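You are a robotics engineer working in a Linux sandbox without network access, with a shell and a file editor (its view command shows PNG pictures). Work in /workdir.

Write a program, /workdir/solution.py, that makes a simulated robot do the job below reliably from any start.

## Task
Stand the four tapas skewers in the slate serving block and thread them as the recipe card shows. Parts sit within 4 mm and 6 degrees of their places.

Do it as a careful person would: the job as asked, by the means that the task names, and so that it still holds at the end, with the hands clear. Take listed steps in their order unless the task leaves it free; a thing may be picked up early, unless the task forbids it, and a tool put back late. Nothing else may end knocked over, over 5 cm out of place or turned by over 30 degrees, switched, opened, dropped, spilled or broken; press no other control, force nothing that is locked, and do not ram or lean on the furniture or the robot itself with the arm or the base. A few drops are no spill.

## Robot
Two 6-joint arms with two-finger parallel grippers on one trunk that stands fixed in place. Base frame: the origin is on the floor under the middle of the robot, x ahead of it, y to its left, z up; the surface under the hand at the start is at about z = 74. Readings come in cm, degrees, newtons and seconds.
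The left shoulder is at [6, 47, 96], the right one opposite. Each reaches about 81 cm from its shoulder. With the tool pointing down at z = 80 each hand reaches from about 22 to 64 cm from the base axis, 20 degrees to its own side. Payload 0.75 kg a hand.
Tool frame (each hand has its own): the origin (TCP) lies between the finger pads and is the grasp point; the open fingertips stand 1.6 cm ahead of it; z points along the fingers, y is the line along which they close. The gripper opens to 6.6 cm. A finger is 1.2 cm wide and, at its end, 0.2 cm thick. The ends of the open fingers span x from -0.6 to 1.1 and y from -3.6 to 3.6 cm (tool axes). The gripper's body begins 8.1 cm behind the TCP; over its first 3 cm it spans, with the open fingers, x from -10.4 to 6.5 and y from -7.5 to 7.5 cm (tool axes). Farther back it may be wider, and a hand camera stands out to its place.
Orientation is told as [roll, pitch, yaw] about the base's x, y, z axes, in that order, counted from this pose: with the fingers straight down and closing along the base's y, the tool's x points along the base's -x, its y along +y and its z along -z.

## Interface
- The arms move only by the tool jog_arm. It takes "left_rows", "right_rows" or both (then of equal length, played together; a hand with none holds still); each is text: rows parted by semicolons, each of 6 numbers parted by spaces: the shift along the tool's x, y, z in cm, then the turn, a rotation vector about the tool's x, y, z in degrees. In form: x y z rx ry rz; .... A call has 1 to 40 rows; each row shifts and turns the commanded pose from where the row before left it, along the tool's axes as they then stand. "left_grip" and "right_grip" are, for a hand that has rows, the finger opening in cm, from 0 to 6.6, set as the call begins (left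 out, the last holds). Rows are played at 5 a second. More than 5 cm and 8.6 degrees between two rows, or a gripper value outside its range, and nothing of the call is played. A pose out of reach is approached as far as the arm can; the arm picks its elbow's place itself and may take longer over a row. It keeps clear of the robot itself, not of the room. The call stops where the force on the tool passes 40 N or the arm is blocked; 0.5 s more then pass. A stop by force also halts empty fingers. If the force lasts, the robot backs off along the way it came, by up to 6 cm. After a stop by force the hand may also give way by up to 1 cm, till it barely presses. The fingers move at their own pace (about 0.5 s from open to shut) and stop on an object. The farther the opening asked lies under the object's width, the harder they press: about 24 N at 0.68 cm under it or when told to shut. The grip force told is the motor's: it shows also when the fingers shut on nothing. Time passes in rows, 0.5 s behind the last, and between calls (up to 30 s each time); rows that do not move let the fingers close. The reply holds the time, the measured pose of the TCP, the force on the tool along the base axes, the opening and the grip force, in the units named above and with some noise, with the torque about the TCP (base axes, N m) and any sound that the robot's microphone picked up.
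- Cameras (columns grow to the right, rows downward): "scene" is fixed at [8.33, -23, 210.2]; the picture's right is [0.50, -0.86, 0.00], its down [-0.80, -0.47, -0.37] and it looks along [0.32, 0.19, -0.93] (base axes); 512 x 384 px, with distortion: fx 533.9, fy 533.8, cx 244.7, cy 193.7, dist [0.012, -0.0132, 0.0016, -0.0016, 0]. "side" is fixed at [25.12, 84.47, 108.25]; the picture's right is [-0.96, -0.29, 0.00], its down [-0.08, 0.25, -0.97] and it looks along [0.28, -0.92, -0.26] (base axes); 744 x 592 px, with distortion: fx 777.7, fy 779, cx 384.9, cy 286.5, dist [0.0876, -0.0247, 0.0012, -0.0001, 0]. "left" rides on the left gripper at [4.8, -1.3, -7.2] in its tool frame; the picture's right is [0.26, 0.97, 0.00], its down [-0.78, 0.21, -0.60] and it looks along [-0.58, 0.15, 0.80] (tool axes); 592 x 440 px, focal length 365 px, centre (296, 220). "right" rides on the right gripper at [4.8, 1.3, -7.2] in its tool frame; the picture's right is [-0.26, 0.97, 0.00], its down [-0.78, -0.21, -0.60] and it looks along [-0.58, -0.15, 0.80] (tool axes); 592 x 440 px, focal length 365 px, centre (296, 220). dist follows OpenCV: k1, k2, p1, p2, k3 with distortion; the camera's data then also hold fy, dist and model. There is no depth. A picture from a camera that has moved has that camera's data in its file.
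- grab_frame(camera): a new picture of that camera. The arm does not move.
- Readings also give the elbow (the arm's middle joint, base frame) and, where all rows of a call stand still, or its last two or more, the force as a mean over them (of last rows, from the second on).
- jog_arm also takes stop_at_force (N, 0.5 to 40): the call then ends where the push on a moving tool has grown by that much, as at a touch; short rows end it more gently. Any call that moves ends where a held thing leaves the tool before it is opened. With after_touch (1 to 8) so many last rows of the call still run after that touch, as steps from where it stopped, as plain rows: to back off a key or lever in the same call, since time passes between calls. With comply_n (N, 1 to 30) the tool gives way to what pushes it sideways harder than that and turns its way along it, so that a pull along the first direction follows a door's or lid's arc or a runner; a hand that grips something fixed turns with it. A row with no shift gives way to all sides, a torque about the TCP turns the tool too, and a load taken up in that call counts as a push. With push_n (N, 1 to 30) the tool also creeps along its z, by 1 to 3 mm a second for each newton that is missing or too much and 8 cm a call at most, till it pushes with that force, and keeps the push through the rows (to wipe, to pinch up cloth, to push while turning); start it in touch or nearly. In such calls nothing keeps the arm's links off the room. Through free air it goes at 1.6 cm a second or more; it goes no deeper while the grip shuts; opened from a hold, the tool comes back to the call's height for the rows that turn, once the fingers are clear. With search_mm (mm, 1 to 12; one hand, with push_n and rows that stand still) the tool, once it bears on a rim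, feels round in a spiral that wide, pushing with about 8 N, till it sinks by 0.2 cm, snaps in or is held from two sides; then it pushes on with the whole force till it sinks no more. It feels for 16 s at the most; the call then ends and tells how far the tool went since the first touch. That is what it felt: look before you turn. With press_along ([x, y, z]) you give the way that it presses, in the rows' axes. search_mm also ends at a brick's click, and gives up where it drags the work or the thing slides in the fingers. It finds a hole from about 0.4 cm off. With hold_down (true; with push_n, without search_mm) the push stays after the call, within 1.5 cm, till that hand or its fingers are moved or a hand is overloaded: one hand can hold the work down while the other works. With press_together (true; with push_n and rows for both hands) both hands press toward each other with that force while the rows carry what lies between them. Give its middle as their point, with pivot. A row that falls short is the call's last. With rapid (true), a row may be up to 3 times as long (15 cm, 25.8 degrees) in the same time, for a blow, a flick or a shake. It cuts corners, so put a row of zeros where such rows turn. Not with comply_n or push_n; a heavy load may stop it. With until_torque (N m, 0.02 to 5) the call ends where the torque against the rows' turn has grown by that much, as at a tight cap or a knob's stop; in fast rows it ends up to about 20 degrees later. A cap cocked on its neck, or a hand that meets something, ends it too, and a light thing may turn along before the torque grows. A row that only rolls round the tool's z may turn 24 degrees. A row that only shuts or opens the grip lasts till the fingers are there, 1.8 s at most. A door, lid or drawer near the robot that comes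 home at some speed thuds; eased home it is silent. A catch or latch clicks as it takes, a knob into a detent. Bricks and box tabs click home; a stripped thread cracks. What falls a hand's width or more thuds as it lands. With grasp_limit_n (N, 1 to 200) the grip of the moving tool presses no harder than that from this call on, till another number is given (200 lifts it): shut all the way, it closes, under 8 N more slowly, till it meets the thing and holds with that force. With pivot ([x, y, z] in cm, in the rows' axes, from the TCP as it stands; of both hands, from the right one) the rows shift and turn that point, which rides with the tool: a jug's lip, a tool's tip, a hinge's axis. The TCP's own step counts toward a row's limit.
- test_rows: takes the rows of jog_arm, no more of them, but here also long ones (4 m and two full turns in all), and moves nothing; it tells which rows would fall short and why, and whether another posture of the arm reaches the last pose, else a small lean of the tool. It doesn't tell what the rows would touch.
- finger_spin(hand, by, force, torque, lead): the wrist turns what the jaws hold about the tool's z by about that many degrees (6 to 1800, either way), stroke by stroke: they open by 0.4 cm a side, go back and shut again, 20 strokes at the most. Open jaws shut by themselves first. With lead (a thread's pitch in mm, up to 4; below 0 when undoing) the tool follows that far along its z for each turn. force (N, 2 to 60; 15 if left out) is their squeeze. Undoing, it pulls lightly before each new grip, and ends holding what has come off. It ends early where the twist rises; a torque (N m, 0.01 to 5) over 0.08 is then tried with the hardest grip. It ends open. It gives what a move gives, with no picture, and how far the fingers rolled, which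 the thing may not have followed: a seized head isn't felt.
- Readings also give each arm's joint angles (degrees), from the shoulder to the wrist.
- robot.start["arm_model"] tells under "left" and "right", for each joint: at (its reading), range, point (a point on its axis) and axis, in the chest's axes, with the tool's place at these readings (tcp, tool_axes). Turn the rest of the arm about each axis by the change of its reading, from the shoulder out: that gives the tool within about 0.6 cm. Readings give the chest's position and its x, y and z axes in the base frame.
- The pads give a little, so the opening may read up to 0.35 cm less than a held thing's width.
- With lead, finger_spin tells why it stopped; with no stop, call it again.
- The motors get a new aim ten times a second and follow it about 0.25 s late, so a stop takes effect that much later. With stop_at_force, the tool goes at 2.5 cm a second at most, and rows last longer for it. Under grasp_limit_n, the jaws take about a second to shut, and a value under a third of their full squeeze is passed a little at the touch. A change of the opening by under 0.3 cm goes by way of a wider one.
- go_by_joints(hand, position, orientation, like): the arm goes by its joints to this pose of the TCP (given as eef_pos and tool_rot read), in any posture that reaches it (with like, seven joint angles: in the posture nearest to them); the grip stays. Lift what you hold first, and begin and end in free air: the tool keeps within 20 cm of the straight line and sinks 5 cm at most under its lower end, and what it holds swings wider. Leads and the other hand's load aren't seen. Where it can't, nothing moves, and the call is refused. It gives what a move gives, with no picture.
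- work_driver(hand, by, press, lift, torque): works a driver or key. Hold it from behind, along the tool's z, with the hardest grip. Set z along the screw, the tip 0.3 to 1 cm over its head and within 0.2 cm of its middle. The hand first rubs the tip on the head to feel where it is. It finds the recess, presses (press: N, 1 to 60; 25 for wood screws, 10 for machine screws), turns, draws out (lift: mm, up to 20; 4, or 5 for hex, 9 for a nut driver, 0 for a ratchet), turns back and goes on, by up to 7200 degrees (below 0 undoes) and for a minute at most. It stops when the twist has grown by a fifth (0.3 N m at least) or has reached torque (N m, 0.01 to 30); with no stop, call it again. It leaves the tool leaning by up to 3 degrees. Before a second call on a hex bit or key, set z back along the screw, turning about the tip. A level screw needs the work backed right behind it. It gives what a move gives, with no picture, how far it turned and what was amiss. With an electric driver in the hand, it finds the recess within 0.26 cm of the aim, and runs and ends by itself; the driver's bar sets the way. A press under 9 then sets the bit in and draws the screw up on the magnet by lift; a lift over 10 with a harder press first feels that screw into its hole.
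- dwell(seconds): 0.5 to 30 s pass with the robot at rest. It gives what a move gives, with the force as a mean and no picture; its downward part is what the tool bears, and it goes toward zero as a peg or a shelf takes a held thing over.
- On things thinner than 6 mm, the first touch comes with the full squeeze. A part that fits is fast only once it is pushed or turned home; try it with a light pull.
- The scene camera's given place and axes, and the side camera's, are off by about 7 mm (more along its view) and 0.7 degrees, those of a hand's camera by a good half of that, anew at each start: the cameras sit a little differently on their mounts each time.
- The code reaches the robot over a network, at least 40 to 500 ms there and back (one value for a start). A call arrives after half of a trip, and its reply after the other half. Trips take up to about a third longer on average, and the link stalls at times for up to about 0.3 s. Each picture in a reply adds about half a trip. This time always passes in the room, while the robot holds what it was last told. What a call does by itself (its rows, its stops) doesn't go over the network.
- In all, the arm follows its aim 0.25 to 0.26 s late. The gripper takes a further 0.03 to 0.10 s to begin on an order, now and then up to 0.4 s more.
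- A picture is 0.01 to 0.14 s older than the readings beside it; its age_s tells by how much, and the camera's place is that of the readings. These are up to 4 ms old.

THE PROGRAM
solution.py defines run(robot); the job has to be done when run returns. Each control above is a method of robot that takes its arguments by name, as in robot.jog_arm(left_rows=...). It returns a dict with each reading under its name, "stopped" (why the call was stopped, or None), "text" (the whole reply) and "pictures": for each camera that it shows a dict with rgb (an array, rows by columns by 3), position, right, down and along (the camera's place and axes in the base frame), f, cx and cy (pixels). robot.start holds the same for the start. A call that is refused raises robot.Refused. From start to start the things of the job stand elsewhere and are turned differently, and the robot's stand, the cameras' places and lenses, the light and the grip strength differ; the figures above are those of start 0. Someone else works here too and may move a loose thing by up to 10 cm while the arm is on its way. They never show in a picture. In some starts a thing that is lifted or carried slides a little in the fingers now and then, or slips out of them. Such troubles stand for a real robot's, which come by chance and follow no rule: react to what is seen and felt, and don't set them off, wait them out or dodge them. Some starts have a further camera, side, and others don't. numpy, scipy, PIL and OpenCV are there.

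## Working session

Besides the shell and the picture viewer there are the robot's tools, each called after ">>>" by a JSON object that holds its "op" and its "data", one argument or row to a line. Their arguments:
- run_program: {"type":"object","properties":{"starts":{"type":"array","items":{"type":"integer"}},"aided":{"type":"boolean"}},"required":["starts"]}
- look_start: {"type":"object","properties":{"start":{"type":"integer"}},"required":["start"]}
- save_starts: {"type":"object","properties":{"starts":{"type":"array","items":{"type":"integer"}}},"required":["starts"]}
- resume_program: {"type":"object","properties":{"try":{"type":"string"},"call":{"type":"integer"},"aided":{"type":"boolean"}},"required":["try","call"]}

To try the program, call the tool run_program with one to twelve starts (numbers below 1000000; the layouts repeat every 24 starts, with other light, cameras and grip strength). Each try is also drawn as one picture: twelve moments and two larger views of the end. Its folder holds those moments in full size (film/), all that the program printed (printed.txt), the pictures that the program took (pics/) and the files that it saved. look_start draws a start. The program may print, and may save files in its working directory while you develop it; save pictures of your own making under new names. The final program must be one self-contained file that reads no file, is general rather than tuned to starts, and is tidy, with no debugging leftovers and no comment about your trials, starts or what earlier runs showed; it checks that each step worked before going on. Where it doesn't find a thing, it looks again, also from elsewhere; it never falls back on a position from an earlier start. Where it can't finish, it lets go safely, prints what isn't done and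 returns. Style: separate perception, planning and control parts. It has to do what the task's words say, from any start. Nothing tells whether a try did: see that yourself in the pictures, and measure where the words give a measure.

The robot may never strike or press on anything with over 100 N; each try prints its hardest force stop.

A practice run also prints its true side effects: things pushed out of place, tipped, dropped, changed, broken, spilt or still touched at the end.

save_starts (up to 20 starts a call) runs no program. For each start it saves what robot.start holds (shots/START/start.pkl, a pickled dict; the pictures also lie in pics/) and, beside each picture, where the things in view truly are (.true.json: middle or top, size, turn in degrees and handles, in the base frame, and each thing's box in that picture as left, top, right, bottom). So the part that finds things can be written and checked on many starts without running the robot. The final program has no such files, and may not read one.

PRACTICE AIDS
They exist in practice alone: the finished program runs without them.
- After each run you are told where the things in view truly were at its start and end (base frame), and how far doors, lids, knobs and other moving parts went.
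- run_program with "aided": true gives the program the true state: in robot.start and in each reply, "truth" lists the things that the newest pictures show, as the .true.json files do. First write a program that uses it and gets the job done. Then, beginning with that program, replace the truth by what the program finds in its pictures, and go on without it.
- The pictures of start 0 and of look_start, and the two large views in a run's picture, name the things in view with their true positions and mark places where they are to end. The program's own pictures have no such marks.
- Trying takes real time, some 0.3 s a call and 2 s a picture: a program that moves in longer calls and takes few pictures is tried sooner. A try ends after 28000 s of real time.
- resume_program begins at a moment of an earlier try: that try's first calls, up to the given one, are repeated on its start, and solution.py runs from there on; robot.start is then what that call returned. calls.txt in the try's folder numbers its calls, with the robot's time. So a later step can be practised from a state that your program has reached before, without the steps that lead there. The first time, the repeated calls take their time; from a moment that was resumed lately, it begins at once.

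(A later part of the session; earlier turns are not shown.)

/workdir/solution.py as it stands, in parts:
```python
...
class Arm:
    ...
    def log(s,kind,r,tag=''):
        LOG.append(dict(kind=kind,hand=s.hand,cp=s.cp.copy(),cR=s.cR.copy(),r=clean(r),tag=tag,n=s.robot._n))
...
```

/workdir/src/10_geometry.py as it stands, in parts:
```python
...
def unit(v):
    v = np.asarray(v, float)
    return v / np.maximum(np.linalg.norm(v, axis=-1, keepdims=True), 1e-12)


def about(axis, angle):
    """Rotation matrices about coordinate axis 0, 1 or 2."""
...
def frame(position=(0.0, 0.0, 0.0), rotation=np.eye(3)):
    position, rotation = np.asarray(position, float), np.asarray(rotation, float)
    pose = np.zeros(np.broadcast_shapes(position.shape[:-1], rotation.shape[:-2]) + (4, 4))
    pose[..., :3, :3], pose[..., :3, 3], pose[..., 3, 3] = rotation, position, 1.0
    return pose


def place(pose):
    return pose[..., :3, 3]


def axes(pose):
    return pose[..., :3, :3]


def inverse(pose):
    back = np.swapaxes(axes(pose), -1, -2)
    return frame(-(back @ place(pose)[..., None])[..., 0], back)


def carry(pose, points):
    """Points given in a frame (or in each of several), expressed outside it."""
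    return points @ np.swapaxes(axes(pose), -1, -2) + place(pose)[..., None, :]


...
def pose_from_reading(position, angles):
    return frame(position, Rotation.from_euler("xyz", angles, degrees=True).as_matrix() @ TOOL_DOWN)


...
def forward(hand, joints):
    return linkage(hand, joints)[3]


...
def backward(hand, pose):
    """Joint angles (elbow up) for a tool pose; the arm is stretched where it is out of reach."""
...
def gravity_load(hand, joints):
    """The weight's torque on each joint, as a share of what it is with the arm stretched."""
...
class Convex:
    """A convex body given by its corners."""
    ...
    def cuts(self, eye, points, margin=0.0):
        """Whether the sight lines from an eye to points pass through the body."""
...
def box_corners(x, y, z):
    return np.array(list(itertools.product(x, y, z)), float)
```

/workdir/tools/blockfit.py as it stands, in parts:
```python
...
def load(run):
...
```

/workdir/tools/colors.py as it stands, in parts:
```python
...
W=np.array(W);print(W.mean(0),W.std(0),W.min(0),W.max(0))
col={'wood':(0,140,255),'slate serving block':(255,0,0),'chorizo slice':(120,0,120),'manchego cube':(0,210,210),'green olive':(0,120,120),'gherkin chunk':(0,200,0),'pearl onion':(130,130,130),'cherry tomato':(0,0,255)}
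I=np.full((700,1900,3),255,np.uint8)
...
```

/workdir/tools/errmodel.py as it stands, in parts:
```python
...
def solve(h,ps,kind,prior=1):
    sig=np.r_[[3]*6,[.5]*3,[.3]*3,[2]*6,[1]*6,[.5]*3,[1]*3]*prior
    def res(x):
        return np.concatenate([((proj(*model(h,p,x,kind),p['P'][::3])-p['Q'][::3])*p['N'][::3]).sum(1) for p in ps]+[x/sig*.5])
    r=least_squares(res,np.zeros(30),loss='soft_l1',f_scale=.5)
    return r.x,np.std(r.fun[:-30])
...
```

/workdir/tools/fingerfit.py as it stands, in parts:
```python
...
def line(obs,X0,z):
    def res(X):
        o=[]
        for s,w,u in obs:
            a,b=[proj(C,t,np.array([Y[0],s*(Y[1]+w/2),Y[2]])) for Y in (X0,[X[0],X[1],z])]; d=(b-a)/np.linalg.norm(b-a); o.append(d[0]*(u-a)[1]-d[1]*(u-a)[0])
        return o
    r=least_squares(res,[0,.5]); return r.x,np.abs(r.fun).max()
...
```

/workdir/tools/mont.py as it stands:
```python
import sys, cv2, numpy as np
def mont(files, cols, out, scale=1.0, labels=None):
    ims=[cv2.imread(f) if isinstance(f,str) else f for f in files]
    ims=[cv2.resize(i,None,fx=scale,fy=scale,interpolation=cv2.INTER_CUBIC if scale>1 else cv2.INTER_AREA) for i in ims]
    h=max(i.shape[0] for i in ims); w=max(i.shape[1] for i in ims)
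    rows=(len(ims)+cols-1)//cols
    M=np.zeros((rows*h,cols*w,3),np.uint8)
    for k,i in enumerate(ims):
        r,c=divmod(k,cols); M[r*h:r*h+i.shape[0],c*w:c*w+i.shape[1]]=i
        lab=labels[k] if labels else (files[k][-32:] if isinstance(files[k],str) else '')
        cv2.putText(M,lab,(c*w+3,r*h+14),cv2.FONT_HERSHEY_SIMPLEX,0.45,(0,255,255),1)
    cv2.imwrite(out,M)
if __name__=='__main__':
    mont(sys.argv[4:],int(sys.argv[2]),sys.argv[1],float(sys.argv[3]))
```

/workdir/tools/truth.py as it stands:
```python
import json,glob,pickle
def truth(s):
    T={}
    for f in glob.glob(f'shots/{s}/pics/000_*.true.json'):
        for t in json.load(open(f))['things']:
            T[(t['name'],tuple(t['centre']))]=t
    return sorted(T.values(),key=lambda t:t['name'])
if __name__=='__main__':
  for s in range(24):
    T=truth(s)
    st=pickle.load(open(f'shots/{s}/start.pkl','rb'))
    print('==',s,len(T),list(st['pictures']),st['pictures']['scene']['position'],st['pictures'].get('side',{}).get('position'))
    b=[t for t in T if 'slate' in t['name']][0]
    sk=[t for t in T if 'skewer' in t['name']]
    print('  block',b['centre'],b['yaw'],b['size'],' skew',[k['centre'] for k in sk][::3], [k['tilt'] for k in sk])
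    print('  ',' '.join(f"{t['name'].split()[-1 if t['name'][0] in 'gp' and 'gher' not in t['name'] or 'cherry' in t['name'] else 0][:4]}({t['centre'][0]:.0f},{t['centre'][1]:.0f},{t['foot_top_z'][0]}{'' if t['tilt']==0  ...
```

View /workdir/view/a.png

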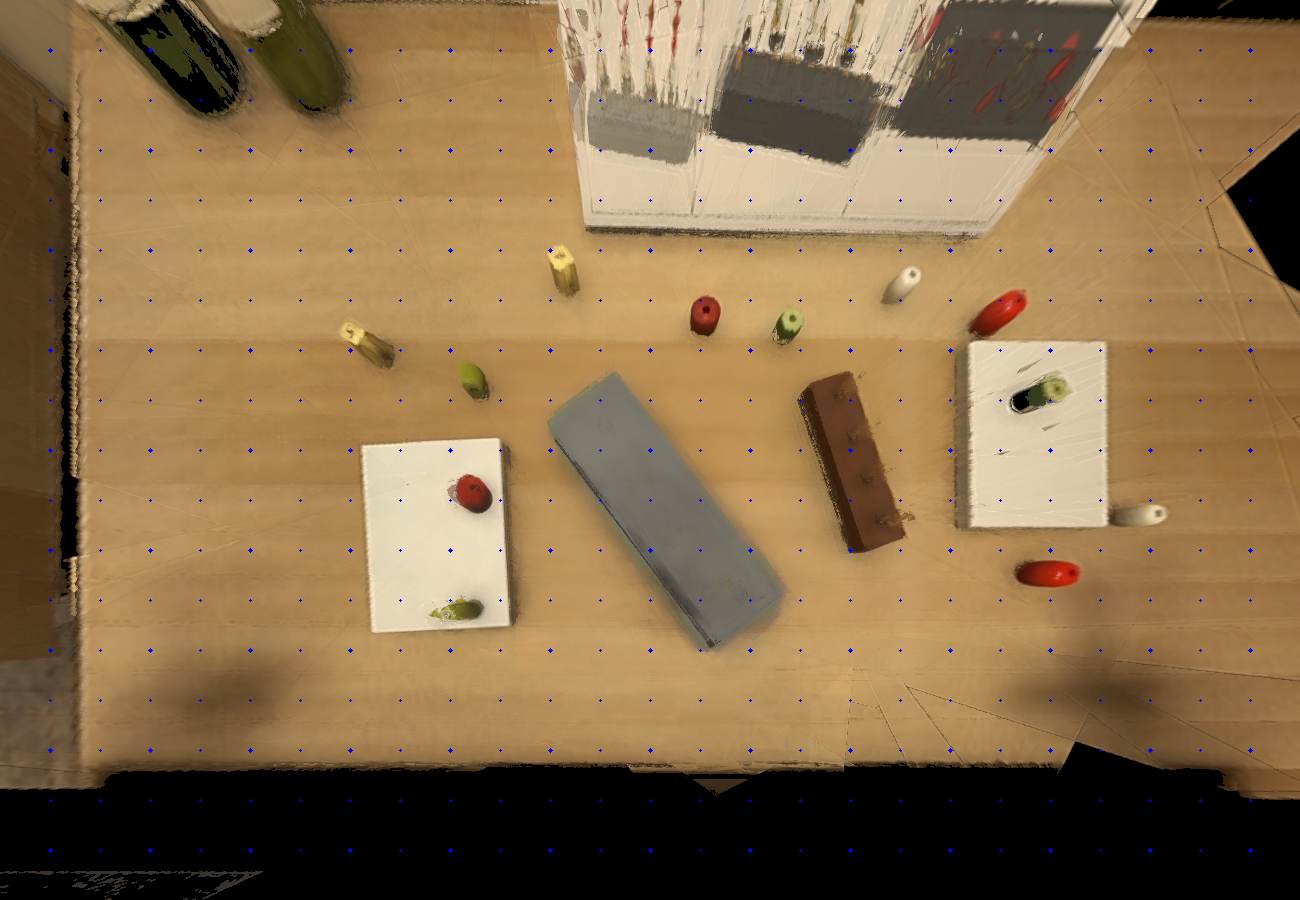

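View /workdir/view/b.png

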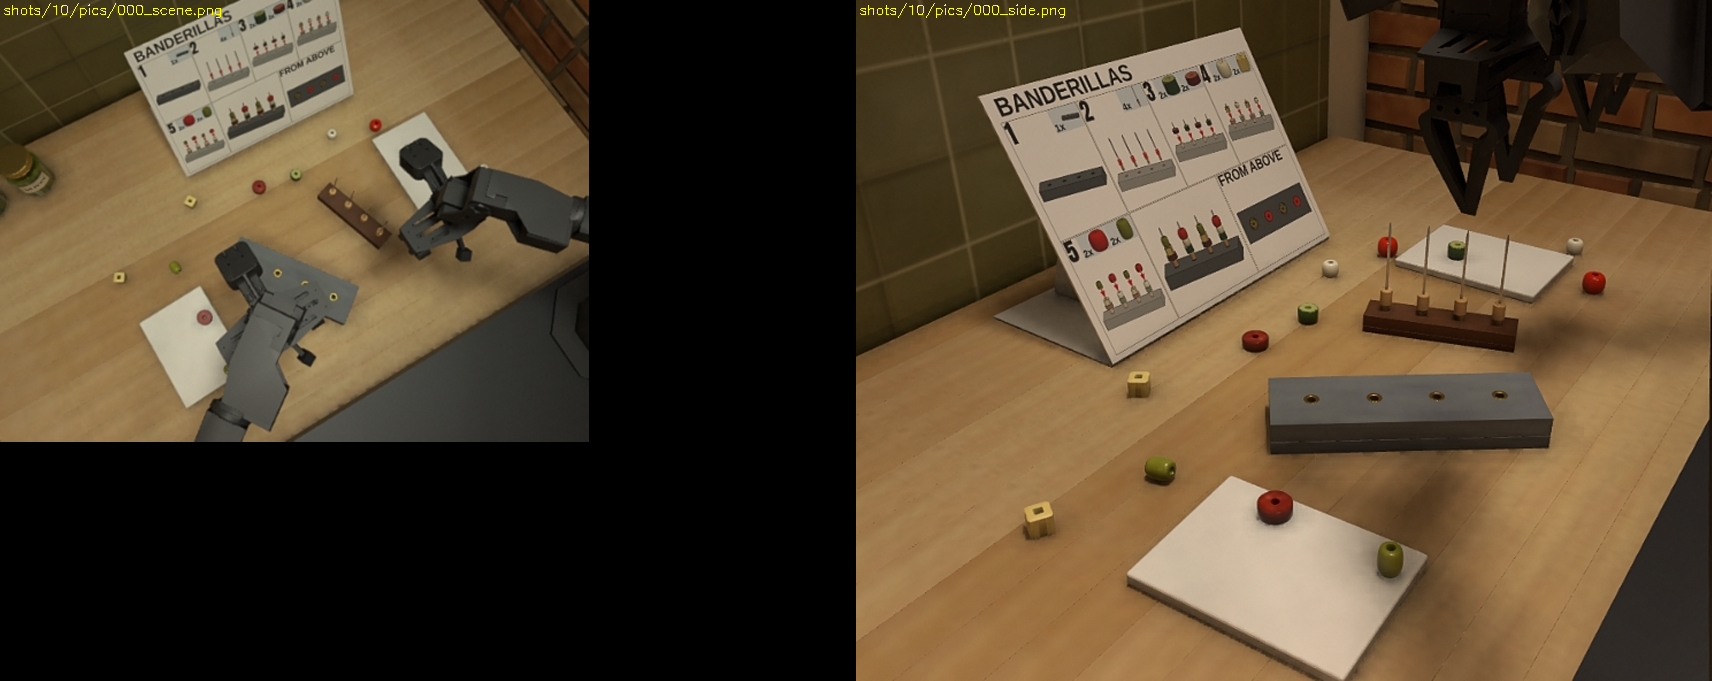

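```bash
cd /workdir
python3 tools/truth.py | grep -v '^==' | cut -c1-260
```

```text
  block [59.1, 4.5, 75.7] 114.0 [26.0, 8.0, 3.4]  skew [[43.3, -17.0, 80.9], [55.8, -17.9, 80.9]] [0, 0, 0, 0]
   toma(38,-29,74.0) chor(34,8,74.0) chor(43,14,74.0) gher(64,-39,74.0) gher(53,-42,74.0) oliv(43,36,75.2) oliv(45,1,74.0) manc(61,38,74.0) manc(66,32,74.0) onio(64,-16,74.0) onio(42,-3,74.0)
  block [58.9, -8.7, 75.7] 24.0 [26.0, 8.0, 3.4]  skew [[45.7, -21.5, 80.9], [58.3, -21.5, 80.9]] [0, 0, 0, 0]
   toma(38,-22,74.0) chor(62,20,73.5 T47) chor(41,6,74.0) gher(40,-44,74.0) gher(65,-42,74.0) oliv(64,30,74.0) oliv(44,33,74.0) manc(56,19,75.2) manc(59,13,74.0) onio(38,-5,74.0) onio(51,-29,75.2)
  block [58.5, 9.9, 75.7] 172.0 [26.0, 8.0, 3.4]  skew [[38.8, -3.8, 80.9], [50.6, -8.2, 80.9]] [0, 0, 0, 0]
   toma(51,-28,74.0) chor(66,35,75.2) chor(56,19,74.0) gher(40,-28,74.0) gher(64,-11,74.0) oliv(41,27,74.0) oliv(46,48,74.0) manc(74,38,74.0) manc(50,38,74.0 T90) onio(63,-30,74.0) onio(51,-18,75.2)
  block [34.3, 6.5, 75.7] -92.0 [26.0, 8.0, 3.4]  skew [[44.9, -14.0, 80.9], [57.4, -14.7, 80.9]] [0, 0, 0, 0]
   toma(59,-1,74.0) chor(50,12,74.0) chor(61,26,75.2) gher(40,-18,74.0) gher(45,-39,74.0) oliv(39,36,74.0) oliv(56,20,74.0) manc(68,29,74.0) manc(59,42,74.0) onio(44,6,74.0) onio(67,-28,74.0)
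  block [53.7, 4.2, 75.7] -92.0 [26.0, 8.0, 3.4]  skew [[38.0, -15.2, 80.9], [50.1, -18.6, 80.9]] [0, 0, 0, 0]
   toma(62,-10,74.0) chor(72,24,74.0) chor(41,-3,74.0) gher(42,-37,74.0) gher(44,-8,74.0) oliv(64,28,74.0) oliv(37,2,74.0) manc(57,23,74.0) manc(44,13,74.0) onio(40,-25,74.0) onio(66,-29,74.0)
  block [52.3, 2.9, 75.7] 93.0 [26.0, 8.0, 3.4]  skew [[45.8, -16.2, 80.9], [58.2, -14.3, 80.9]] [0, 0, 0, 0]
   toma(36,-22,74.0) chor(36,35,74.0) chor(43,0,74.0) gher(46,-40,74.0) gher(62,-41,74.0) oliv(53,42,74.0) oliv(37,21,74.0) manc(39,9,74.0) manc(62,-2,74.0) onio(40,-12,74.0) onio(59,-26,75.2)
  block [39.6, -2.1, 75.7] -3.0 [26.0, 8.0, 3.4]  skew [[47.7, -14.2, 80.9], [60.1, -16.4, 80.9]] [0, 0, 0, 0]
   toma(58,0,74.0) chor(64,8,74.0) chor(38,20,74.0) gher(70,-17,74.0) gher(70,-36,74.0) oliv(50,6,74.0) oliv(44,38,74.0) manc(65,44,74.0 T90) manc(63,19,74.0) onio(69,-25,74.0) onio(51,-28,75.2)
  block [44.1, -3.3, 75.7] -106.0 [26.0, 8.0, 3.4]  skew [[47.3, -26.8, 80.9], [59.1, -22.4, 80.9]] [0, 0, 0, 0]
   toma(56,-13,74.0) chor(60,28,74.0) chor(60,-1,74.0) gher(61,-10,74.0) gher(52,-50,74.0) oliv(44,29,74.0) oliv(66,14,74.0) manc(38,15,74.0) manc(55,9,74.0) onio(68,-25,74.0) onio(63,-36,74.0)
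  block [36.3, -16.3, 75.7] -90.0 [26.0, 8.0, 3.4]  skew [[47.4, -27.8, 80.9], [60.0, -27.1, 80.9]] [0, 0, 0, 0]
   toma(47,-51,74.0) chor(32,22,74.0) chor(44,3,74.0) gher(62,-8,74.0) gher(67,-19,74.0) oliv(63,15,74.0) oliv(52,28,74.0) manc(68,15,74.0) manc(39,27,74.0) onio(36,-35,74.0) onio(44,-22,74.0)
  block [46.2, 4.5, 75.7] -7.0 [26.0, 8.0, 3.4]  skew [[56.5, -24.3, 80.9], [69.1, -23.2, 80.9]] [0, 0, 0, 0]
   toma(60,-7,74.0) chor(59,-12,74.0) chor(40,30,74.0) gher(42,-13,74.0) gher(39,-21,74.0) oliv(45,20,75.2) oliv(65,27,74.0) manc(39,20,74.0) manc(45,-4,74.0) onio(51,-15,74.0) onio(36,-33,74.0)
  block [43.0, -1.4, 75.7] -143.0 [26.0, 8.0, 3.4]  skew [[42.5, -21.8, 80.9], [54.5, -17.8, 80.9]] [0, 0, 0, 0]
   toma(64,-35,74.0) chor(45,17,75.2) chor(64,-6,74.0) gher(62,-14,74.0) gher(55,-37,75.2) oliv(34,18,75.2) oliv(57,18,73.5 T84) manc(61,28,74.0) manc(68,9,74.0) onio(67,-26,74.0) onio(44,-50,74.0)
  block [49.3, -9.6, 75.7] -87.0 [26.0, 8.0, 3.4]  skew [[45.7, -26.5, 80.9], [58.3, -26.5, 80.9]] [0, 0, 0, 0]
   toma(38,-19,74.0) chor(63,8,74.0) chor(48,7,74.0) gher(65,-13,74.0) gher(49,-50,74.0) oliv(62,-5,74.0) oliv(50,25,75.2) manc(39,7,74.0) manc(37,19,74.0) onio(41,-27,74.0) onio(46,-38,73.6 T81)
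  block [55.3, 0.2, 75.7] -133.0 [26.0, 8.0, 3.4]  skew [[46.2, -17.1, 80.9], [58.8, -17.3, 80.9]] [0, 0, 0, 0]
   toma(36,-10,74.0) chor(24,23,74.0) chor(60,17,74.0) gher(40,-37,74.0) gher(46,-28,75.2) oliv(66,34,74.0) oliv(64,40,74.0) manc(38,13,74.0) manc(59,35,75.2) onio(64,-22,74.0) onio(68,-33,74.0)
  block [50.1, 0.7, 75.7] -101.0 [26.0, 8.0, 3.4]  skew [[40.0, -16.9, 80.9], [52.6, -18.2, 80.9]] [0, 0, 0, 0]
   toma(40,-25,74.0) chor(50,29,73.5 T45) chor(42,28,75.2) gher(66,-13,74.0) gher(40,-1,74.0) oliv(66,26,74.0) oliv(66,18,74.0) manc(40,12,74.0) manc(45,35,74.0) onio(60,3,74.0) onio(57,-44,73.4 T99)
  block [36.3, -18.2, 75.7] 90.0 [26.0, 8.0, 3.4]  skew [[46.8, -32.5, 80.9], [58.5, -27.8, 80.9]] [0, 0, 0, 0]
   toma(66,-28,74.0) chor(49,8,73.7 T43) chor(42,5,74.0) gher(62,-22,74.0) gher(54,-53,75.2) oliv(64,17,74.0) oliv(47,21,74.0) manc(67,-13,74.0) manc(59,3,75.2) onio(41,-56,74.0) onio(68,-33,74.0)
  block [59.1, 7.8, 75.7] -44.0 [26.0, 8.0, 3.4]  skew [[53.7, -11.3, 80.9], [66.2, -9.9, 80.9]] [0, 0, 0, 0]
   toma(37,-10,74.0) chor(39,12,74.0) chor(35,25,74.0) gher(62,-37,74.0) gher(38,-33,74.0) oliv(63,24,74.0) oliv(36,33,74.0) manc(49,47,74.0) manc(57,46,74.0) onio(64,-30,74.0) onio(43,-25,75.2)
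  block [51.2, -19.1, 75.7] -87.0 [26.0, 8.0, 3.4]  skew [[44.2, -36.1, 80.9], [56.8, -36.9, 80.9]] [0, 0, 0, 0]
   toma(56,-62,74.0) chor(28,11,74.0) chor(66,-10,74.0) gher(66,-22,74.0) gher(33,-56,74.0) oliv(42,-5,74.0) oliv(48,-4,73.5 T96) manc(53,21,74.0) manc(62,-1,74.0) onio(67,-28,74.0) onio(37,-26,74.0)
  block [37.7, 2.0, 75.7] 160.0 [26.0, 8.0, 3.4]  skew [[46.3, -14.3, 80.9], [58.5, -17.3, 80.9]] [0, 0, 0, 0]
   toma(64,-18,74.0) chor(38,19,74.0) chor(56,16,74.0) gher(64,-12,74.0) gher(38,-12,74.0) oliv(45,19,74.0) oliv(60,40,74.0) manc(37,13,74.0) manc(60,10,74.0) onio(59,-40,74.0) onio(60,-7,74.0)
  block [40.0, -14.8, 75.7] 169.0 [26.0, 8.0, 3.4]  skew [[46.6, -26.4, 80.9], [59.2, -26.3, 80.9]] [0, 0, 0, 0]
   toma(66,-46,74.0) chor(72,19,74.0) chor(65,8,74.0) gher(40,-25,74.0) gher(64,-37,74.0) oliv(46,6,74.0) oliv(56,31,74.0) manc(39,10,74.0) manc(40,26,74.0) onio(52,-3,74.0) onio(60,-15,74.0)
  block [52.0, 3.0, 75.7] -90.0 [26.0, 8.0, 3.4]  skew [[38.9, -16.2, 80.9], [51.5, -16.6, 80.9]] [0, 0, 0, 0]
   toma(43,-9,74.0) chor(68,35,74.0) chor(54,40,74.0) gher(41,-1,74.0) gher(58,-30,75.2) oliv(42,35,73.7 T96) oliv(40,6,74.0) manc(45,12,74.0) manc(58,26,75.2) onio(59,2,74.0) onio(45,-40,74.0)
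  block [47.5, 0.4, 75.7] 13.0 [26.0, 8.0, 3.4]  skew [[36.5, -24.5, 80.9], [49.1, -25.4, 80.9]] [0, 0, 0, 0]
   toma(49,-34,75.2) chor(46,21,75.2) chor(65,10,74.0) gher(63,-30,74.0) gher(41,-10,74.0) oliv(65,-9,74.0) oliv(64,19,75.2) manc(41,12,74.0) manc(56,31,74.0) onio(40,-36,74.0) onio(56,-20,74.0)
  block [35.8, 0.4, 75.7] -17.0 [26.0, 8.0, 3.4]  skew [[45.2, -20.9, 80.9], [57.8, -21.4, 80.9]] [0, 0, 0, 0]
   toma(61,-14,74.0) chor(58,5,74.0) chor(58,30,73.9 T47) gher(38,-18,74.0) gher(62,-45,74.0) oliv(45,36,74.0) oliv(54,24,75.2) manc(39,23,75.2) manc(50,27,75.2) onio(43,-44,74.0) onio(59,-26,74.0 T180)
  block [39.6, 9.5, 75.7] -21.0 [26.0, 8.0, 3.4]  skew [[48.3, -5.6, 80.9], [60.9, -4.9, 80.9]] [0, 0, 0, 0]
   toma(48,-32,74.0) chor(60,10,74.0) chor(59,37,75.2) gher(66,10,74.0) gher(40,-27,73.8 T90) oliv(62,49,74.0) oliv(37,31,74.0) manc(43,21,74.0) manc(47,36,74.0) onio(44,-22,75.2) onio(36,-4,74.0)
  block [50.7, 5.8, 75.7] -86.0 [26.0, 8.0, 3.4]  skew [[48.7, -13.7, 80.9], [60.7, -17.5, 80.9]] [0, 0, 0, 0]
   toma(46,-21,73.5 T101) chor(37,37,74.0) chor(60,14,74.0) gher(50,-35,75.2) gher(38,-6,74.0) oliv(63,33,74.0) oliv(42,4,74.0) manc(66,15,74.0) manc(36,4,74.0) onio(66,-16,74.0) onio(44,-28,75.2)
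```

```bash
cd /workdir && cat > src/20_models.py <<'EOF'


# =============================================================================
# Models: the recipe, the things on the table and the gripper
# =============================================================================

TABLE = 74.0
# The card's steps 3 to 5: one layer after another, each from the leftmost skewer to the rightmost.
RECIPE = (("chorizo", "gherkin", "chorizo", "gherkin"),
          ("manchego", "onion", "manchego", "onion"),
          ("olive", "tomato", "olive", "tomato"))
PIECES = ("chorizo", "gherkin", "manchego", "onion", "olive", "tomato")
BLOCK_HOLES = (-9.0, -3.0, 3.0, 9.0)
RACK_HOLES = (-6.3, -2.1, 2.1, 6.3)
# Heights on a skewer count from the middle of its collar.
PEG_END, COLLAR_TOP, SKEWER_TIP = -3.1, 1.0, 9.1
COLLAR_IN_BLOCK, COLLAR_IN_RACK = 4.5, 3.9
BORE = 0.4


def ring(radius, height=0.0, count=32):
    angles = np.arange(count) * 2 * np.pi / count
    return np.stack([radius * np.cos(angles), radius * np.sin(angles), np.full(count, height)], -1)


def square(half, height, rounding=0.0):
    """Corners of a square with rounded corners."""
    quarter = ring(rounding, height, 16)[:5 if rounding else 1] + [half - rounding, half - rounding, 0.0]
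    return np.concatenate([quarter @ about(2, k * np.pi / 2).T for k in range(4)])


def turned(profile, count=32):
    return np.concatenate([ring(radius, height, count) for radius, height in profile])


def spread(starts, ends, spacing):
    """Evenly spaced points on line segments, and the segment that each lies on."""
    counts = np.maximum(1, np.round(np.linalg.norm(ends - starts, axis=1) / spacing)).astype(int)
    owner = np.repeat(np.arange(len(starts)), counts)
    fraction = (np.arange(len(owner)) - np.repeat(np.cumsum(counts) - counts, counts) + 0.5) / counts[owner]
    return starts[owner] + fraction[:, None] * (ends - starts)[owner], owner


def mesh_edges(corners):
    """The edges of a convex body: their two ends and the normals of the faces on either side."""
    hull = ConvexHull(corners)
    face, slot = np.nonzero(hull.neighbors > np.arange(len(hull.simplices))[:, None])
    first, second = hull.equations[face, :3], hull.equations[hull.neighbors[face, slot], :3]
    bent = np.sum(first * second, 1) < 0.9999
    starts, ends = corners[hull.simplices[face, (slot + 1) % 3]], corners[hull.simplices[face, (slot + 2) % 3]]
    return starts[bent], ends[bent], first[bent], second[bent]


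class Shape:
    """A kind of thing: its convex parts, and points on the edges that can show in a picture.

    Marks are closed lines on a face (a bore's rim, a brass ring), each with that face's normal.
    """

    def __init__(self, name, parts, marks=(), spacing=0.12, creased=False):
        self.name = name
        self.parts = [Convex(corners) for corners in parts]
        self.corners = np.concatenate(parts)
        self.half = np.abs(self.corners).max(0)
        self.extent = np.linalg.norm(self.corners, axis=1).max()
        lines = [mesh_edges(corners) for corners in parts]
        lines += [(loop, np.roll(loop, -1, 0)) + (np.tile(normal, (len(loop), 1)),) * 2 for loop, normal in marks]
        starts, ends, first, second = (np.concatenate(column) for column in zip(*lines))
        source = np.repeat(np.arange(len(lines)), [len(line[0]) for line in lines])
        self.points, owner = spread(starts, ends, spacing)
        self.tangents, self.first, self.second = unit(ends - starts)[owner], first[owner], second[owner]
        self.part = source[owner]
        self.marked = self.part >= len(parts)
        self.sharp = self.marked | (creased & (np.sum(self.first * self.second, 1) < 0.7))


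def bored(name, corners, rim):
    """A piece of food with a bore along its z axis."""
    top = corners[:, 2].max()
    return Shape(name, [corners], [(rim + top * UP, UP), (rim[::-1] - top * UP, -UP)])


def barrel(name, half_profile):
    profile = [(radius, side * height) for radius, height in half_profile for side in ((1, -1) if height else (1,))]
    return bored(name, turned(profile), ring(BORE))


def slab(name, length, width, height, marks=()):
    corners = box_corners((-length / 2, length / 2), (-width / 2, width / 2), (0.0, height))
    return Shape(name, [corners], marks, spacing=0.25, creased=True)


SHAPES = {shape.name: shape for shape in (
    barrel("chorizo", [(1.5, 0.0), (1.48, 0.4), (1.4, 0.65)]),
    barrel("gherkin", [(1.2, 0.0), (1.18, 0.6), (1.1, 0.9)]),
    barrel("onion", [(1.1, 0.0), (1.06, 0.4), (0.95, 0.75), (0.8, 0.95)]),
    barrel("tomato", [(1.4, 0.0), (1.35, 0.5), (1.2, 0.95), (1.0, 1.2)]),
    barrel("olive", [(1.0, 0.0), (0.97, 0.5), (0.87, 0.95), (0.72, 1.2)]),
    bored("manchego", np.concatenate([square(1.0, height, 0.15) for height in (-1.0, 1.0)]), square(BORE, 0.0)),
    Shape("skewer", [turned([(0.7, -COLLAR_TOP), (0.7, COLLAR_TOP)]),
                     turned([(0.15, COLLAR_TOP), (0.15, SKEWER_TIP - 0.7), (0.02, SKEWER_TIP)], 16),
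                     turned([(0.33, PEG_END), (0.33, -COLLAR_TOP)], 16)]),
    slab("block", 26.0, 8.0, 3.4, [(ring(0.77, 3.4) + [along, 0.0, 0.0], UP) for along in BLOCK_HOLES]),
    slab("rack", 16.8, 4.0, 2.3),
    slab("board", 19.0, 14.0, 1.2),
    Shape("card", [box_corners((0.0, 0.3), (-21.0, 21.0), (0.0, 29.7)) @ about(1, np.radians(30)).T],
          spacing=0.5, creased=True))}


class Thing:
    """Something on the table or in a hand, where it is believed to be."""

    def __init__(self, name, pose):
        self.name, self.shape, self.pose = name, SHAPES[name], pose

    def bodies(self):
        return [(part, self.pose) for part in self.shape.parts]


# The finger on the tool's +y side, with y counted from its pad at the tip.
FINGER = np.array([[0.8, 0.0, 1.66], [-0.17, 0.0, 1.66], [0.8, 0.22, 1.66], [-0.17, 0.22, 1.66],
                   [1.9, 0.55, -4.0], [-2.2, 0.55, -4.0], [1.9, 2.62, -4.0], [-2.2, 2.62, -4.0]])
FINGER_ROOT = box_corners((-2.7, 2.7), (0.5, 3.0), (-8.1, -4.0))
# Stretches of the finger's outline as its hand's camera sees it, and the way that is outward there.
FINGER_OUTLINE = (((0.603, -0.002, 1.658), (0.023, -0.006, 1.652), (0.0, -1.0, 1.0), 8),
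                  ((-0.252, 0.014, 1.424), (-1.992, 0.495, -3.435), (0.0, -1.0, 0.0), 30),
                  ((0.845, 0.315, 1.427), (1.371, 1.407, -1.136), (1.0, 0.0, 0.3), 24))
FINGER_BODIES = (Convex(FINGER), Convex(FINGER_ROOT))
WIDEST = 6.6


def finger_frames(opening):
    """Where each finger is in the tool's frame; the second is the first one's mirror image."""
    return [frame((0.0, side * opening / 2, 0.0), np.diag([1.0, side, 1.0])) for side in (1.0, -1.0)]


def finger_bodies(tool, opening):
    return [(body, tool @ finger) for finger in finger_frames(opening) for body in FINGER_BODIES]
EOF
cat > src/30_views.py <<'EOF'


# =============================================================================
# Perception: pictures, colours and edges
# =============================================================================

# Each colour is a stroke in the plane of log(red / green) and log(green / blue), counted from the
# table's wood: its two ends, its width, and the range of log brightness.
COLOURS = {"wood": ((-0.04, -0.05), (0.05, 0.1), 0.04, (-1.4, 0.5)),
           "block": ((-0.22, -0.37), (-0.04, -0.14), 0.06, (-1.8, 0.05)),
           "rack": ((0.15, -0.2), (0.35, 0.0), 0.08, (-2.0, -0.45)),
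           "board": ((-0.2, -0.3), (-0.1, -0.15), 0.06, (-0.3, 0.9)),
           "card": ((-0.2, -0.3), (-0.08, -0.15), 0.06, (-0.2, 0.9)),
           "skewer": ((0.0, 0.0), (0.12, 0.2), 0.08, (-1.4, 0.6)),
           "onion": ((-0.2, -0.3), (-0.06, -0.06), 0.05, (-1.0, 0.9)),
           "manchego": ((-0.11, 0.05), (0.04, 0.45), 0.05, (-1.2, 0.8)),
           "olive": ((-0.2, 0.25), (-0.13, 0.8), 0.06, (-1.7, 0.5)),
           "gherkin": ((-0.22, 0.05), (-0.36, 0.45), 0.07, (-2.2, 0.6)),
           "chorizo": ((0.4, -0.22), (0.9, 0.05), 0.12, (-2.6, -0.1)),
           "tomato": ((0.95, -0.05), (1.35, 0.5), 0.14, (-2.6, -0.1))}
TONES = np.array([[0.0, 1.0, 0.0], [1.0, -1.0, 1.0], [0.0, 0.0, -1.0]], np.float32)
OPPONENTS = np.array([[0.35, 1.0, 0.7], [0.5, -1.0, 0.7], [0.15, 0.0, -1.4]], np.float32)


def tones(rgb):
    """Log brightness, log(red / green) and log(green / blue)."""
    return np.log(np.asarray(rgb, np.float32) + 6.0) @ TONES


def likeness(tone, name):
    """From 0 to 1: how well tones, counted from the wood's, fit a thing's colour."""
    start, end, width, (darkest, brightest) = COLOURS[name]
    stroke = np.subtract(end, start, dtype=np.float32)
    hue = tone[..., 1:] - np.float32(start)
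    hue = hue - np.clip(hue @ stroke / (stroke @ stroke), 0.0, 1.0)[..., None] * stroke
    light = tone[..., 0] - np.clip(tone[..., 0], darkest, brightest)
    return np.exp(-0.5 * (np.sum(hue * hue, -1) / width**2 + (light / 0.15) ** 2))


def commonest(tone):
    """The tone that most of the given ones gather round."""
    centre = np.median(tone, axis=0)
    for width in (0.15, 0.1, 0.07, 0.05):
        distance = np.linalg.norm(tone[:, 1:] - centre[1:], axis=1)
        centre = np.median(tone[distance <= max(width, np.percentile(distance, 10))], axis=0)
    return centre


def camera_pose(picture):
    left, _, right = np.linalg.svd(np.column_stack([picture["right"], picture["down"], picture["along"]]))
    return frame(picture["position"], left @ right)


class View:
    """One picture, with its lens, the camera's pose and the bodies of the robot that are in the way."""

    def __init__(self, picture):
        self.rgb = cv2.GaussianBlur(np.ascontiguousarray(picture["rgb"]), (0, 0), 0.6)
        self.size = np.array(self.rgb.shape[1::-1])
        self.focal = np.array([picture["f"], picture.get("fy", picture["f"])])
        self.centre = np.array([picture["cx"], picture["cy"]]) - 0.5
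        self.radial = picture.get("dist", (0.0, 0.0))[:2]
        self.pose = camera_pose(picture)
        self.wood = np.zeros(3, np.float32)
        self.screens = []
        self.joints = self.tool = self.opening = None

    def pixels(self, local):
        """Pixels of points in the camera's frame."""
        flat = np.clip(local[..., :2] / np.maximum(local[..., 2:], 1e-3), -3.0, 3.0)
        away = np.minimum(np.sum(flat * flat, -1, keepdims=True), 1.0)
        pixels = flat * (1.0 + self.radial[0] * away + self.radial[1] * away**2) * self.focal + self.centre
        return np.where(local[..., 2:] > 1.0, pixels, -1000.0)

    def project(self, points):
        return self.pixels((points - place(self.pose)) @ axes(self.pose))

    def scale(self, point):
        """Pixels to the centimetre at a point."""
        return self.focal[0] / max(2.0, (point - place(self.pose)) @ self.pose[:3, 2])

    def within(self, pixels, border=3.0):
        return np.all((pixels > border) & (pixels < self.size - 1 - border), -1)

    def shows(self, points, bodies=(), margin=0.15):
        """Whether points are in the picture, with neither the robot nor the given bodies before them."""
        seen = self.within(self.project(points))
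        for body, pose in list(self.screens) + list(bodies):
            back = inverse(pose)
            seen[seen] = ~body.cuts(carry(back, place(self.pose)[None])[0], carry(back, points[seen]), margin)
        return seen

    def sample(self, pixels, image=None):
        """The colours (or another image's values) at any array of pixels."""
        image = self.rgb if image is None else image
        count = pixels[..., 0].size
        grid = np.zeros((count // 1024 + 1, 1024, 2), np.float32)
        grid.reshape(-1, 2)[:count] = pixels.reshape(-1, 2)
        values = cv2.remap(image, grid, None, cv2.INTER_LINEAR, borderMode=cv2.BORDER_REPLICATE)
        values = values.reshape((-1,) + image.shape[2:])[:count]
        return values.reshape(pixels.shape[:-1] + image.shape[2:]).astype(np.float32)

    def tone(self, pixels):
        return tones(self.sample(pixels)) - self.wood

    def contrast(self, pixels, normals):
        """The strength of an edge at each pixel, across the given normals."""
        ahead, behind = self.sample(pixels + 1.2 * normals), self.sample(pixels - 1.2 * normals)
        return np.linalg.norm((ahead - behind) @ OPPONENTS, axis=-1) / (0.25 * (ahead + behind).max(-1) + 15.0)

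    def find_edges(self, pixels, normals, reach):
        """The offset of the clearest edge near each pixel along its normal, and that edge's strength."""
        step = 0.5 if reach <= 6 else 1.0
        offsets = np.arange(-reach - 3 * step, reach + 3.1 * step, step)
        across = pixels[:, None] + offsets[:, None] * normals[:, None]
        along = (normals[:, ::-1] * [1.0, -1.0])[:, None]
        profile = sum(self.sample(across + side * along) for side in (-1.5, 0.0, 1.5)) / 3.0
        change = (profile[:, 4:] + profile[:, 3:-1] - profile[:, 1:-3] - profile[:, :-4]) @ OPPONENTS
        slope = np.linalg.norm(change, axis=-1) * 0.4 / step
        strength = slope / (0.5 * profile[:, 2:-2].max(-1) + 15.0)
        offsets = offsets[3:-3]
        peaks = (slope[:, 1:-1] >= slope[:, :-2]) & (slope[:, 1:-1] > slope[:, 2:])
        merit = peaks * np.sqrt(strength[:, 1:-1]) * np.exp(-0.7 * (offsets / reach) ** 2)
        rows, best = np.arange(len(pixels)), merit.argmax(1)
        before, top, after = (slope[rows, best + k] for k in range(3))
        fraction = np.clip(0.5 * (before - after) / np.minimum(before - 2 * top + after, -1e-6), -0.5, 0.5)
        return offsets[best] + step * fraction, strength[rows, best + 1] * peaks[rows, best]


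Outline = namedtuple("Outline", "points pixels normals outer marked")
Sighting = namedtuple("Sighting", "points pixels normals weights")
FAINTEST_EDGE = 0.06


def outline(shape, pose, view, bodies=(), count=90):
    """Points of a thing (in its own frame) that should show as edges, with their pixels and normals."""
    seen_from = inverse(view.pose) @ pose
    eye = place(inverse(seen_from))
    sight = unit(eye - shape.points)
    first, second = np.sum(shape.first * sight, 1), np.sum(shape.second * sight, 1)
    outer = (first > 0) != (second > 0)
    index = np.flatnonzero(outer | (shape.sharp & (np.minimum(first, second) > 0.17)))
    pixels = view.pixels(carry(seen_from, shape.points[index]))
    inside = view.within(pixels)
    index, pixels = index[inside], pixels[inside]
    if len(index):
        cells = np.floor(pixels / max(2.0, 3.0 * np.ptp(pixels, axis=0).max() / count))
        index = index[np.unique(cells @ [1.0, 1000.0], return_index=True)[1]]
        index = index[view.shows(carry(pose, shape.points[index]), bodies)]
    for number, part in enumerate(shape.parts if len(shape.parts) > 1 else ()):
        index = index[(shape.part[index] == number) | ~part.cuts(eye, shape.points[index], 0.04)]
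    across = np.cross(shape.tangents[index], UP * 0 + sight[index])
    outward = shape.first[index] * np.abs(second[index, None]) + shape.second[index] * np.abs(first[index, None])
    across = np.where(outer[index, None], outward, across)
    points = shape.points[index]
    return Outline(points, view.pixels(carry(seen_from, points)), unit(across @ axes(seen_from)[:2].T),
                   outer[index], shape.marked[index])


def sight_edges(view, lines, reach, shift=(0.0, 0.0)):
    """Where the edges of an outline are found in the picture."""
    pixels = lines.pixels + shift
    offsets, strength = view.find_edges(pixels, lines.normals, reach)
    weights = np.clip((strength - FAINTEST_EDGE) / (2 * FAINTEST_EDGE), 0.0, 1.0)
    return Sighting(lines.points, pixels + offsets[:, None] * lines.normals, lines.normals, weights)


def misses(view, seen_from, sighting):
    """Pixels by which a thing, posed so in the camera's frame, misses its sighted edges."""
    return np.sum((view.pixels(carry(seen_from, sighting.points)) - sighting.pixels) * sighting.normals, -1)


def settle(residuals, start, spread, weights, softness, rounds=3):
    """Robust least squares about a start that is known to within the given spreads.

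    The function takes a stack of parameter vectors. Returns the parameters and their covariance.
    """
    values, steps = np.array(start, float), 1e-4 * np.eye(len(start))
    for _ in range(rounds):
        probes = residuals(np.vstack([values, values + steps]))
        slopes = (probes[1:] - probes[0]) / 1e-4
        trust = weights / (1.0 + (probes[0] / softness) ** 2) / softness**2
        normal = (slopes * trust) @ slopes.T + np.diag(1.0 / spread**2)
        values -= np.linalg.solve(normal, slopes @ (trust * probes[0]) + values / spread**2)
    return values, np.linalg.inv(normal)
EOF
sed -i 's/UP \* 0 + sight\[index\]/sight[index]/' src/30_views.py
cat > tools/build.py <<'EOF'
import glob,sys
def source(extra=(),upto='99'):
    fs=[f for f in sorted(glob.glob('/workdir/src/*.py')) if f.split('/')[-1][:2]<=upto]
    return ''.join(open(f).read() for f in fs+list(extra))
if __name__=='__main__':
    open('/workdir/solution.py','w').write(source(sys.argv[1:]))
EOF
cat > tools/lib.py <<'EOF'
import glob,sys,pickle,json,time,os
sys.path.insert(0,'/workdir/tools')
for _f in sorted(glob.glob('/workdir/src/*.py')): exec(compile(open(_f).read(),_f,'exec'))
from mont import mont
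from truth import truth
np.set_printoptions(precision=2,suppress=True,linewidth=200)
def start(s): return pickle.load(open(f'/workdir/shots/{s}/start.pkl','rb'))
def oldrun(run):
    L=pickle.load(open(run+'/log.pkl','rb')); out=[]
    files=[f for f in sorted(glob.glob(run+'/pics/*.png')) if '/000_' not in f]
    for e in L:
        if e['kind']!='pic': continue
        for c,cam in e['r']['cams'].items():
            out.append(dict(cam=c,tag=e['tag'],r=e['r'],file=files[len(out)],meta=cam))
    return out
def picture(p): return dict(p['meta'],rgb=cv2.imread(p['file'])[...,::-1])
def draw(view,things,img=None,z=1,bodies=()):
    img=cv2.resize(view.rgb[...,::-1],None,fx=z,fy=z,interpolation=cv2.INTER_CUBIC) if img is None else img
    for t in things:
        o=outline(t.shape,t.pose,view,bodies)
        for p,m in zip(o.pixels,o.outer): cv2.circle(img,tuple(((p+.5)*z-.5).round().astype(int)),1 if z>1 else 0,(255,0,255) if m else (255,255,0),-1)
    return img
def crop(view,t,r=2.6,size=200,mark=True,bodies=(),centre=None):
    c=place(t.pose) if centre is None else centre; u=view.project(c[None])[0]; k=size/(2*r*view.scale(c))
    M=np.array([[k,0,size/2-k*u[0]],[0,k,size/2-k*u[1]]]); img=cv2.warpAffine(view.rgb[...,::-1].copy(),M,(size,size),flags=cv2.INTER_CUBIC)
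    if mark:
        o=outline(t.shape,t.pose,view,bodies)
        for p,m in zip(o.pixels,o.outer): cv2.circle(img,tuple((M@np.r_[p,1]).round().astype(int)),0 if size<250 else 1,(255,0,255) if m else (255,255,0),-1)
    return img
SHORT={'slate serving block':'block','tapas skewer':'skewer','chorizo slice':'chorizo','manchego cube':'manchego','green olive':'olive','gherkin chunk':'gherkin','pearl onion':'onion','cherry tomato':'tomato'}
def truethings(T):
    out=[]
    for t in T:
        n=SHORT[t['name']]; c=np.array(t['centre'],float)
        if n=='block': c[2]-=1.7
        if n=='skewer': c[2]-=3.0
        th=Thing(n,frame(c,about(2,np.radians(t['yaw'])))); th.tilt=t['tilt']; out.append(th)
    return out
EOF
python3 -c "
import sys; sys.path.insert(0,'tools')
import time; t=time.time()
from lib import *
print(time.time()-t,{k:(len(s.points),[len(p.offsets) for p in s.parts]) for k,s in SHAPES.items()})
q=np.radians([20,10,5,12,80,-30.]); print(np.degrees(backward('left',forward('left',q))))
st=start(10)
for h in HANDS:
    T=pose_from_reading(st[h+'_eef_pos'],st[h+'_tool_rot']); print(np.degrees(backward(h,T)),st[h+'_joint angles'],gravity_load(h,backward(h,T)))
"
```

```text
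0.6564865112304688 {'chorizo': (704, [130]), 'gherkin': (896, [130]), 'onion': (960, [194]), 'tomato': (1216, [194]), 'olive': (1024, [194]), 'manchego': (540, [22]), 'skewer': (2064, [34, 34, 18]), 'block': (728, [6]), 'rack': (368, [6]), 'board': (548, [6]), 'card': (576, [6])}
[ 20.  10.   5.  12.  80. -30.]
[-54.24  27.66 -35.02   0.05  98.44 -53.93] [54.2, 27.7, 0.0, 54.9, 0.0, 98.5, 53.9] [ 0.    0.71  0.81 -0.   -0.02  0.  ]
[40.32  6.17  0.37 -0.07 84.31 40.12] [40.3, 6.2, 0.0, 90.3, 0.0, 84.3, 40.1] [ 0.    0.53  0.82  0.   -0.01  0.  ]
```

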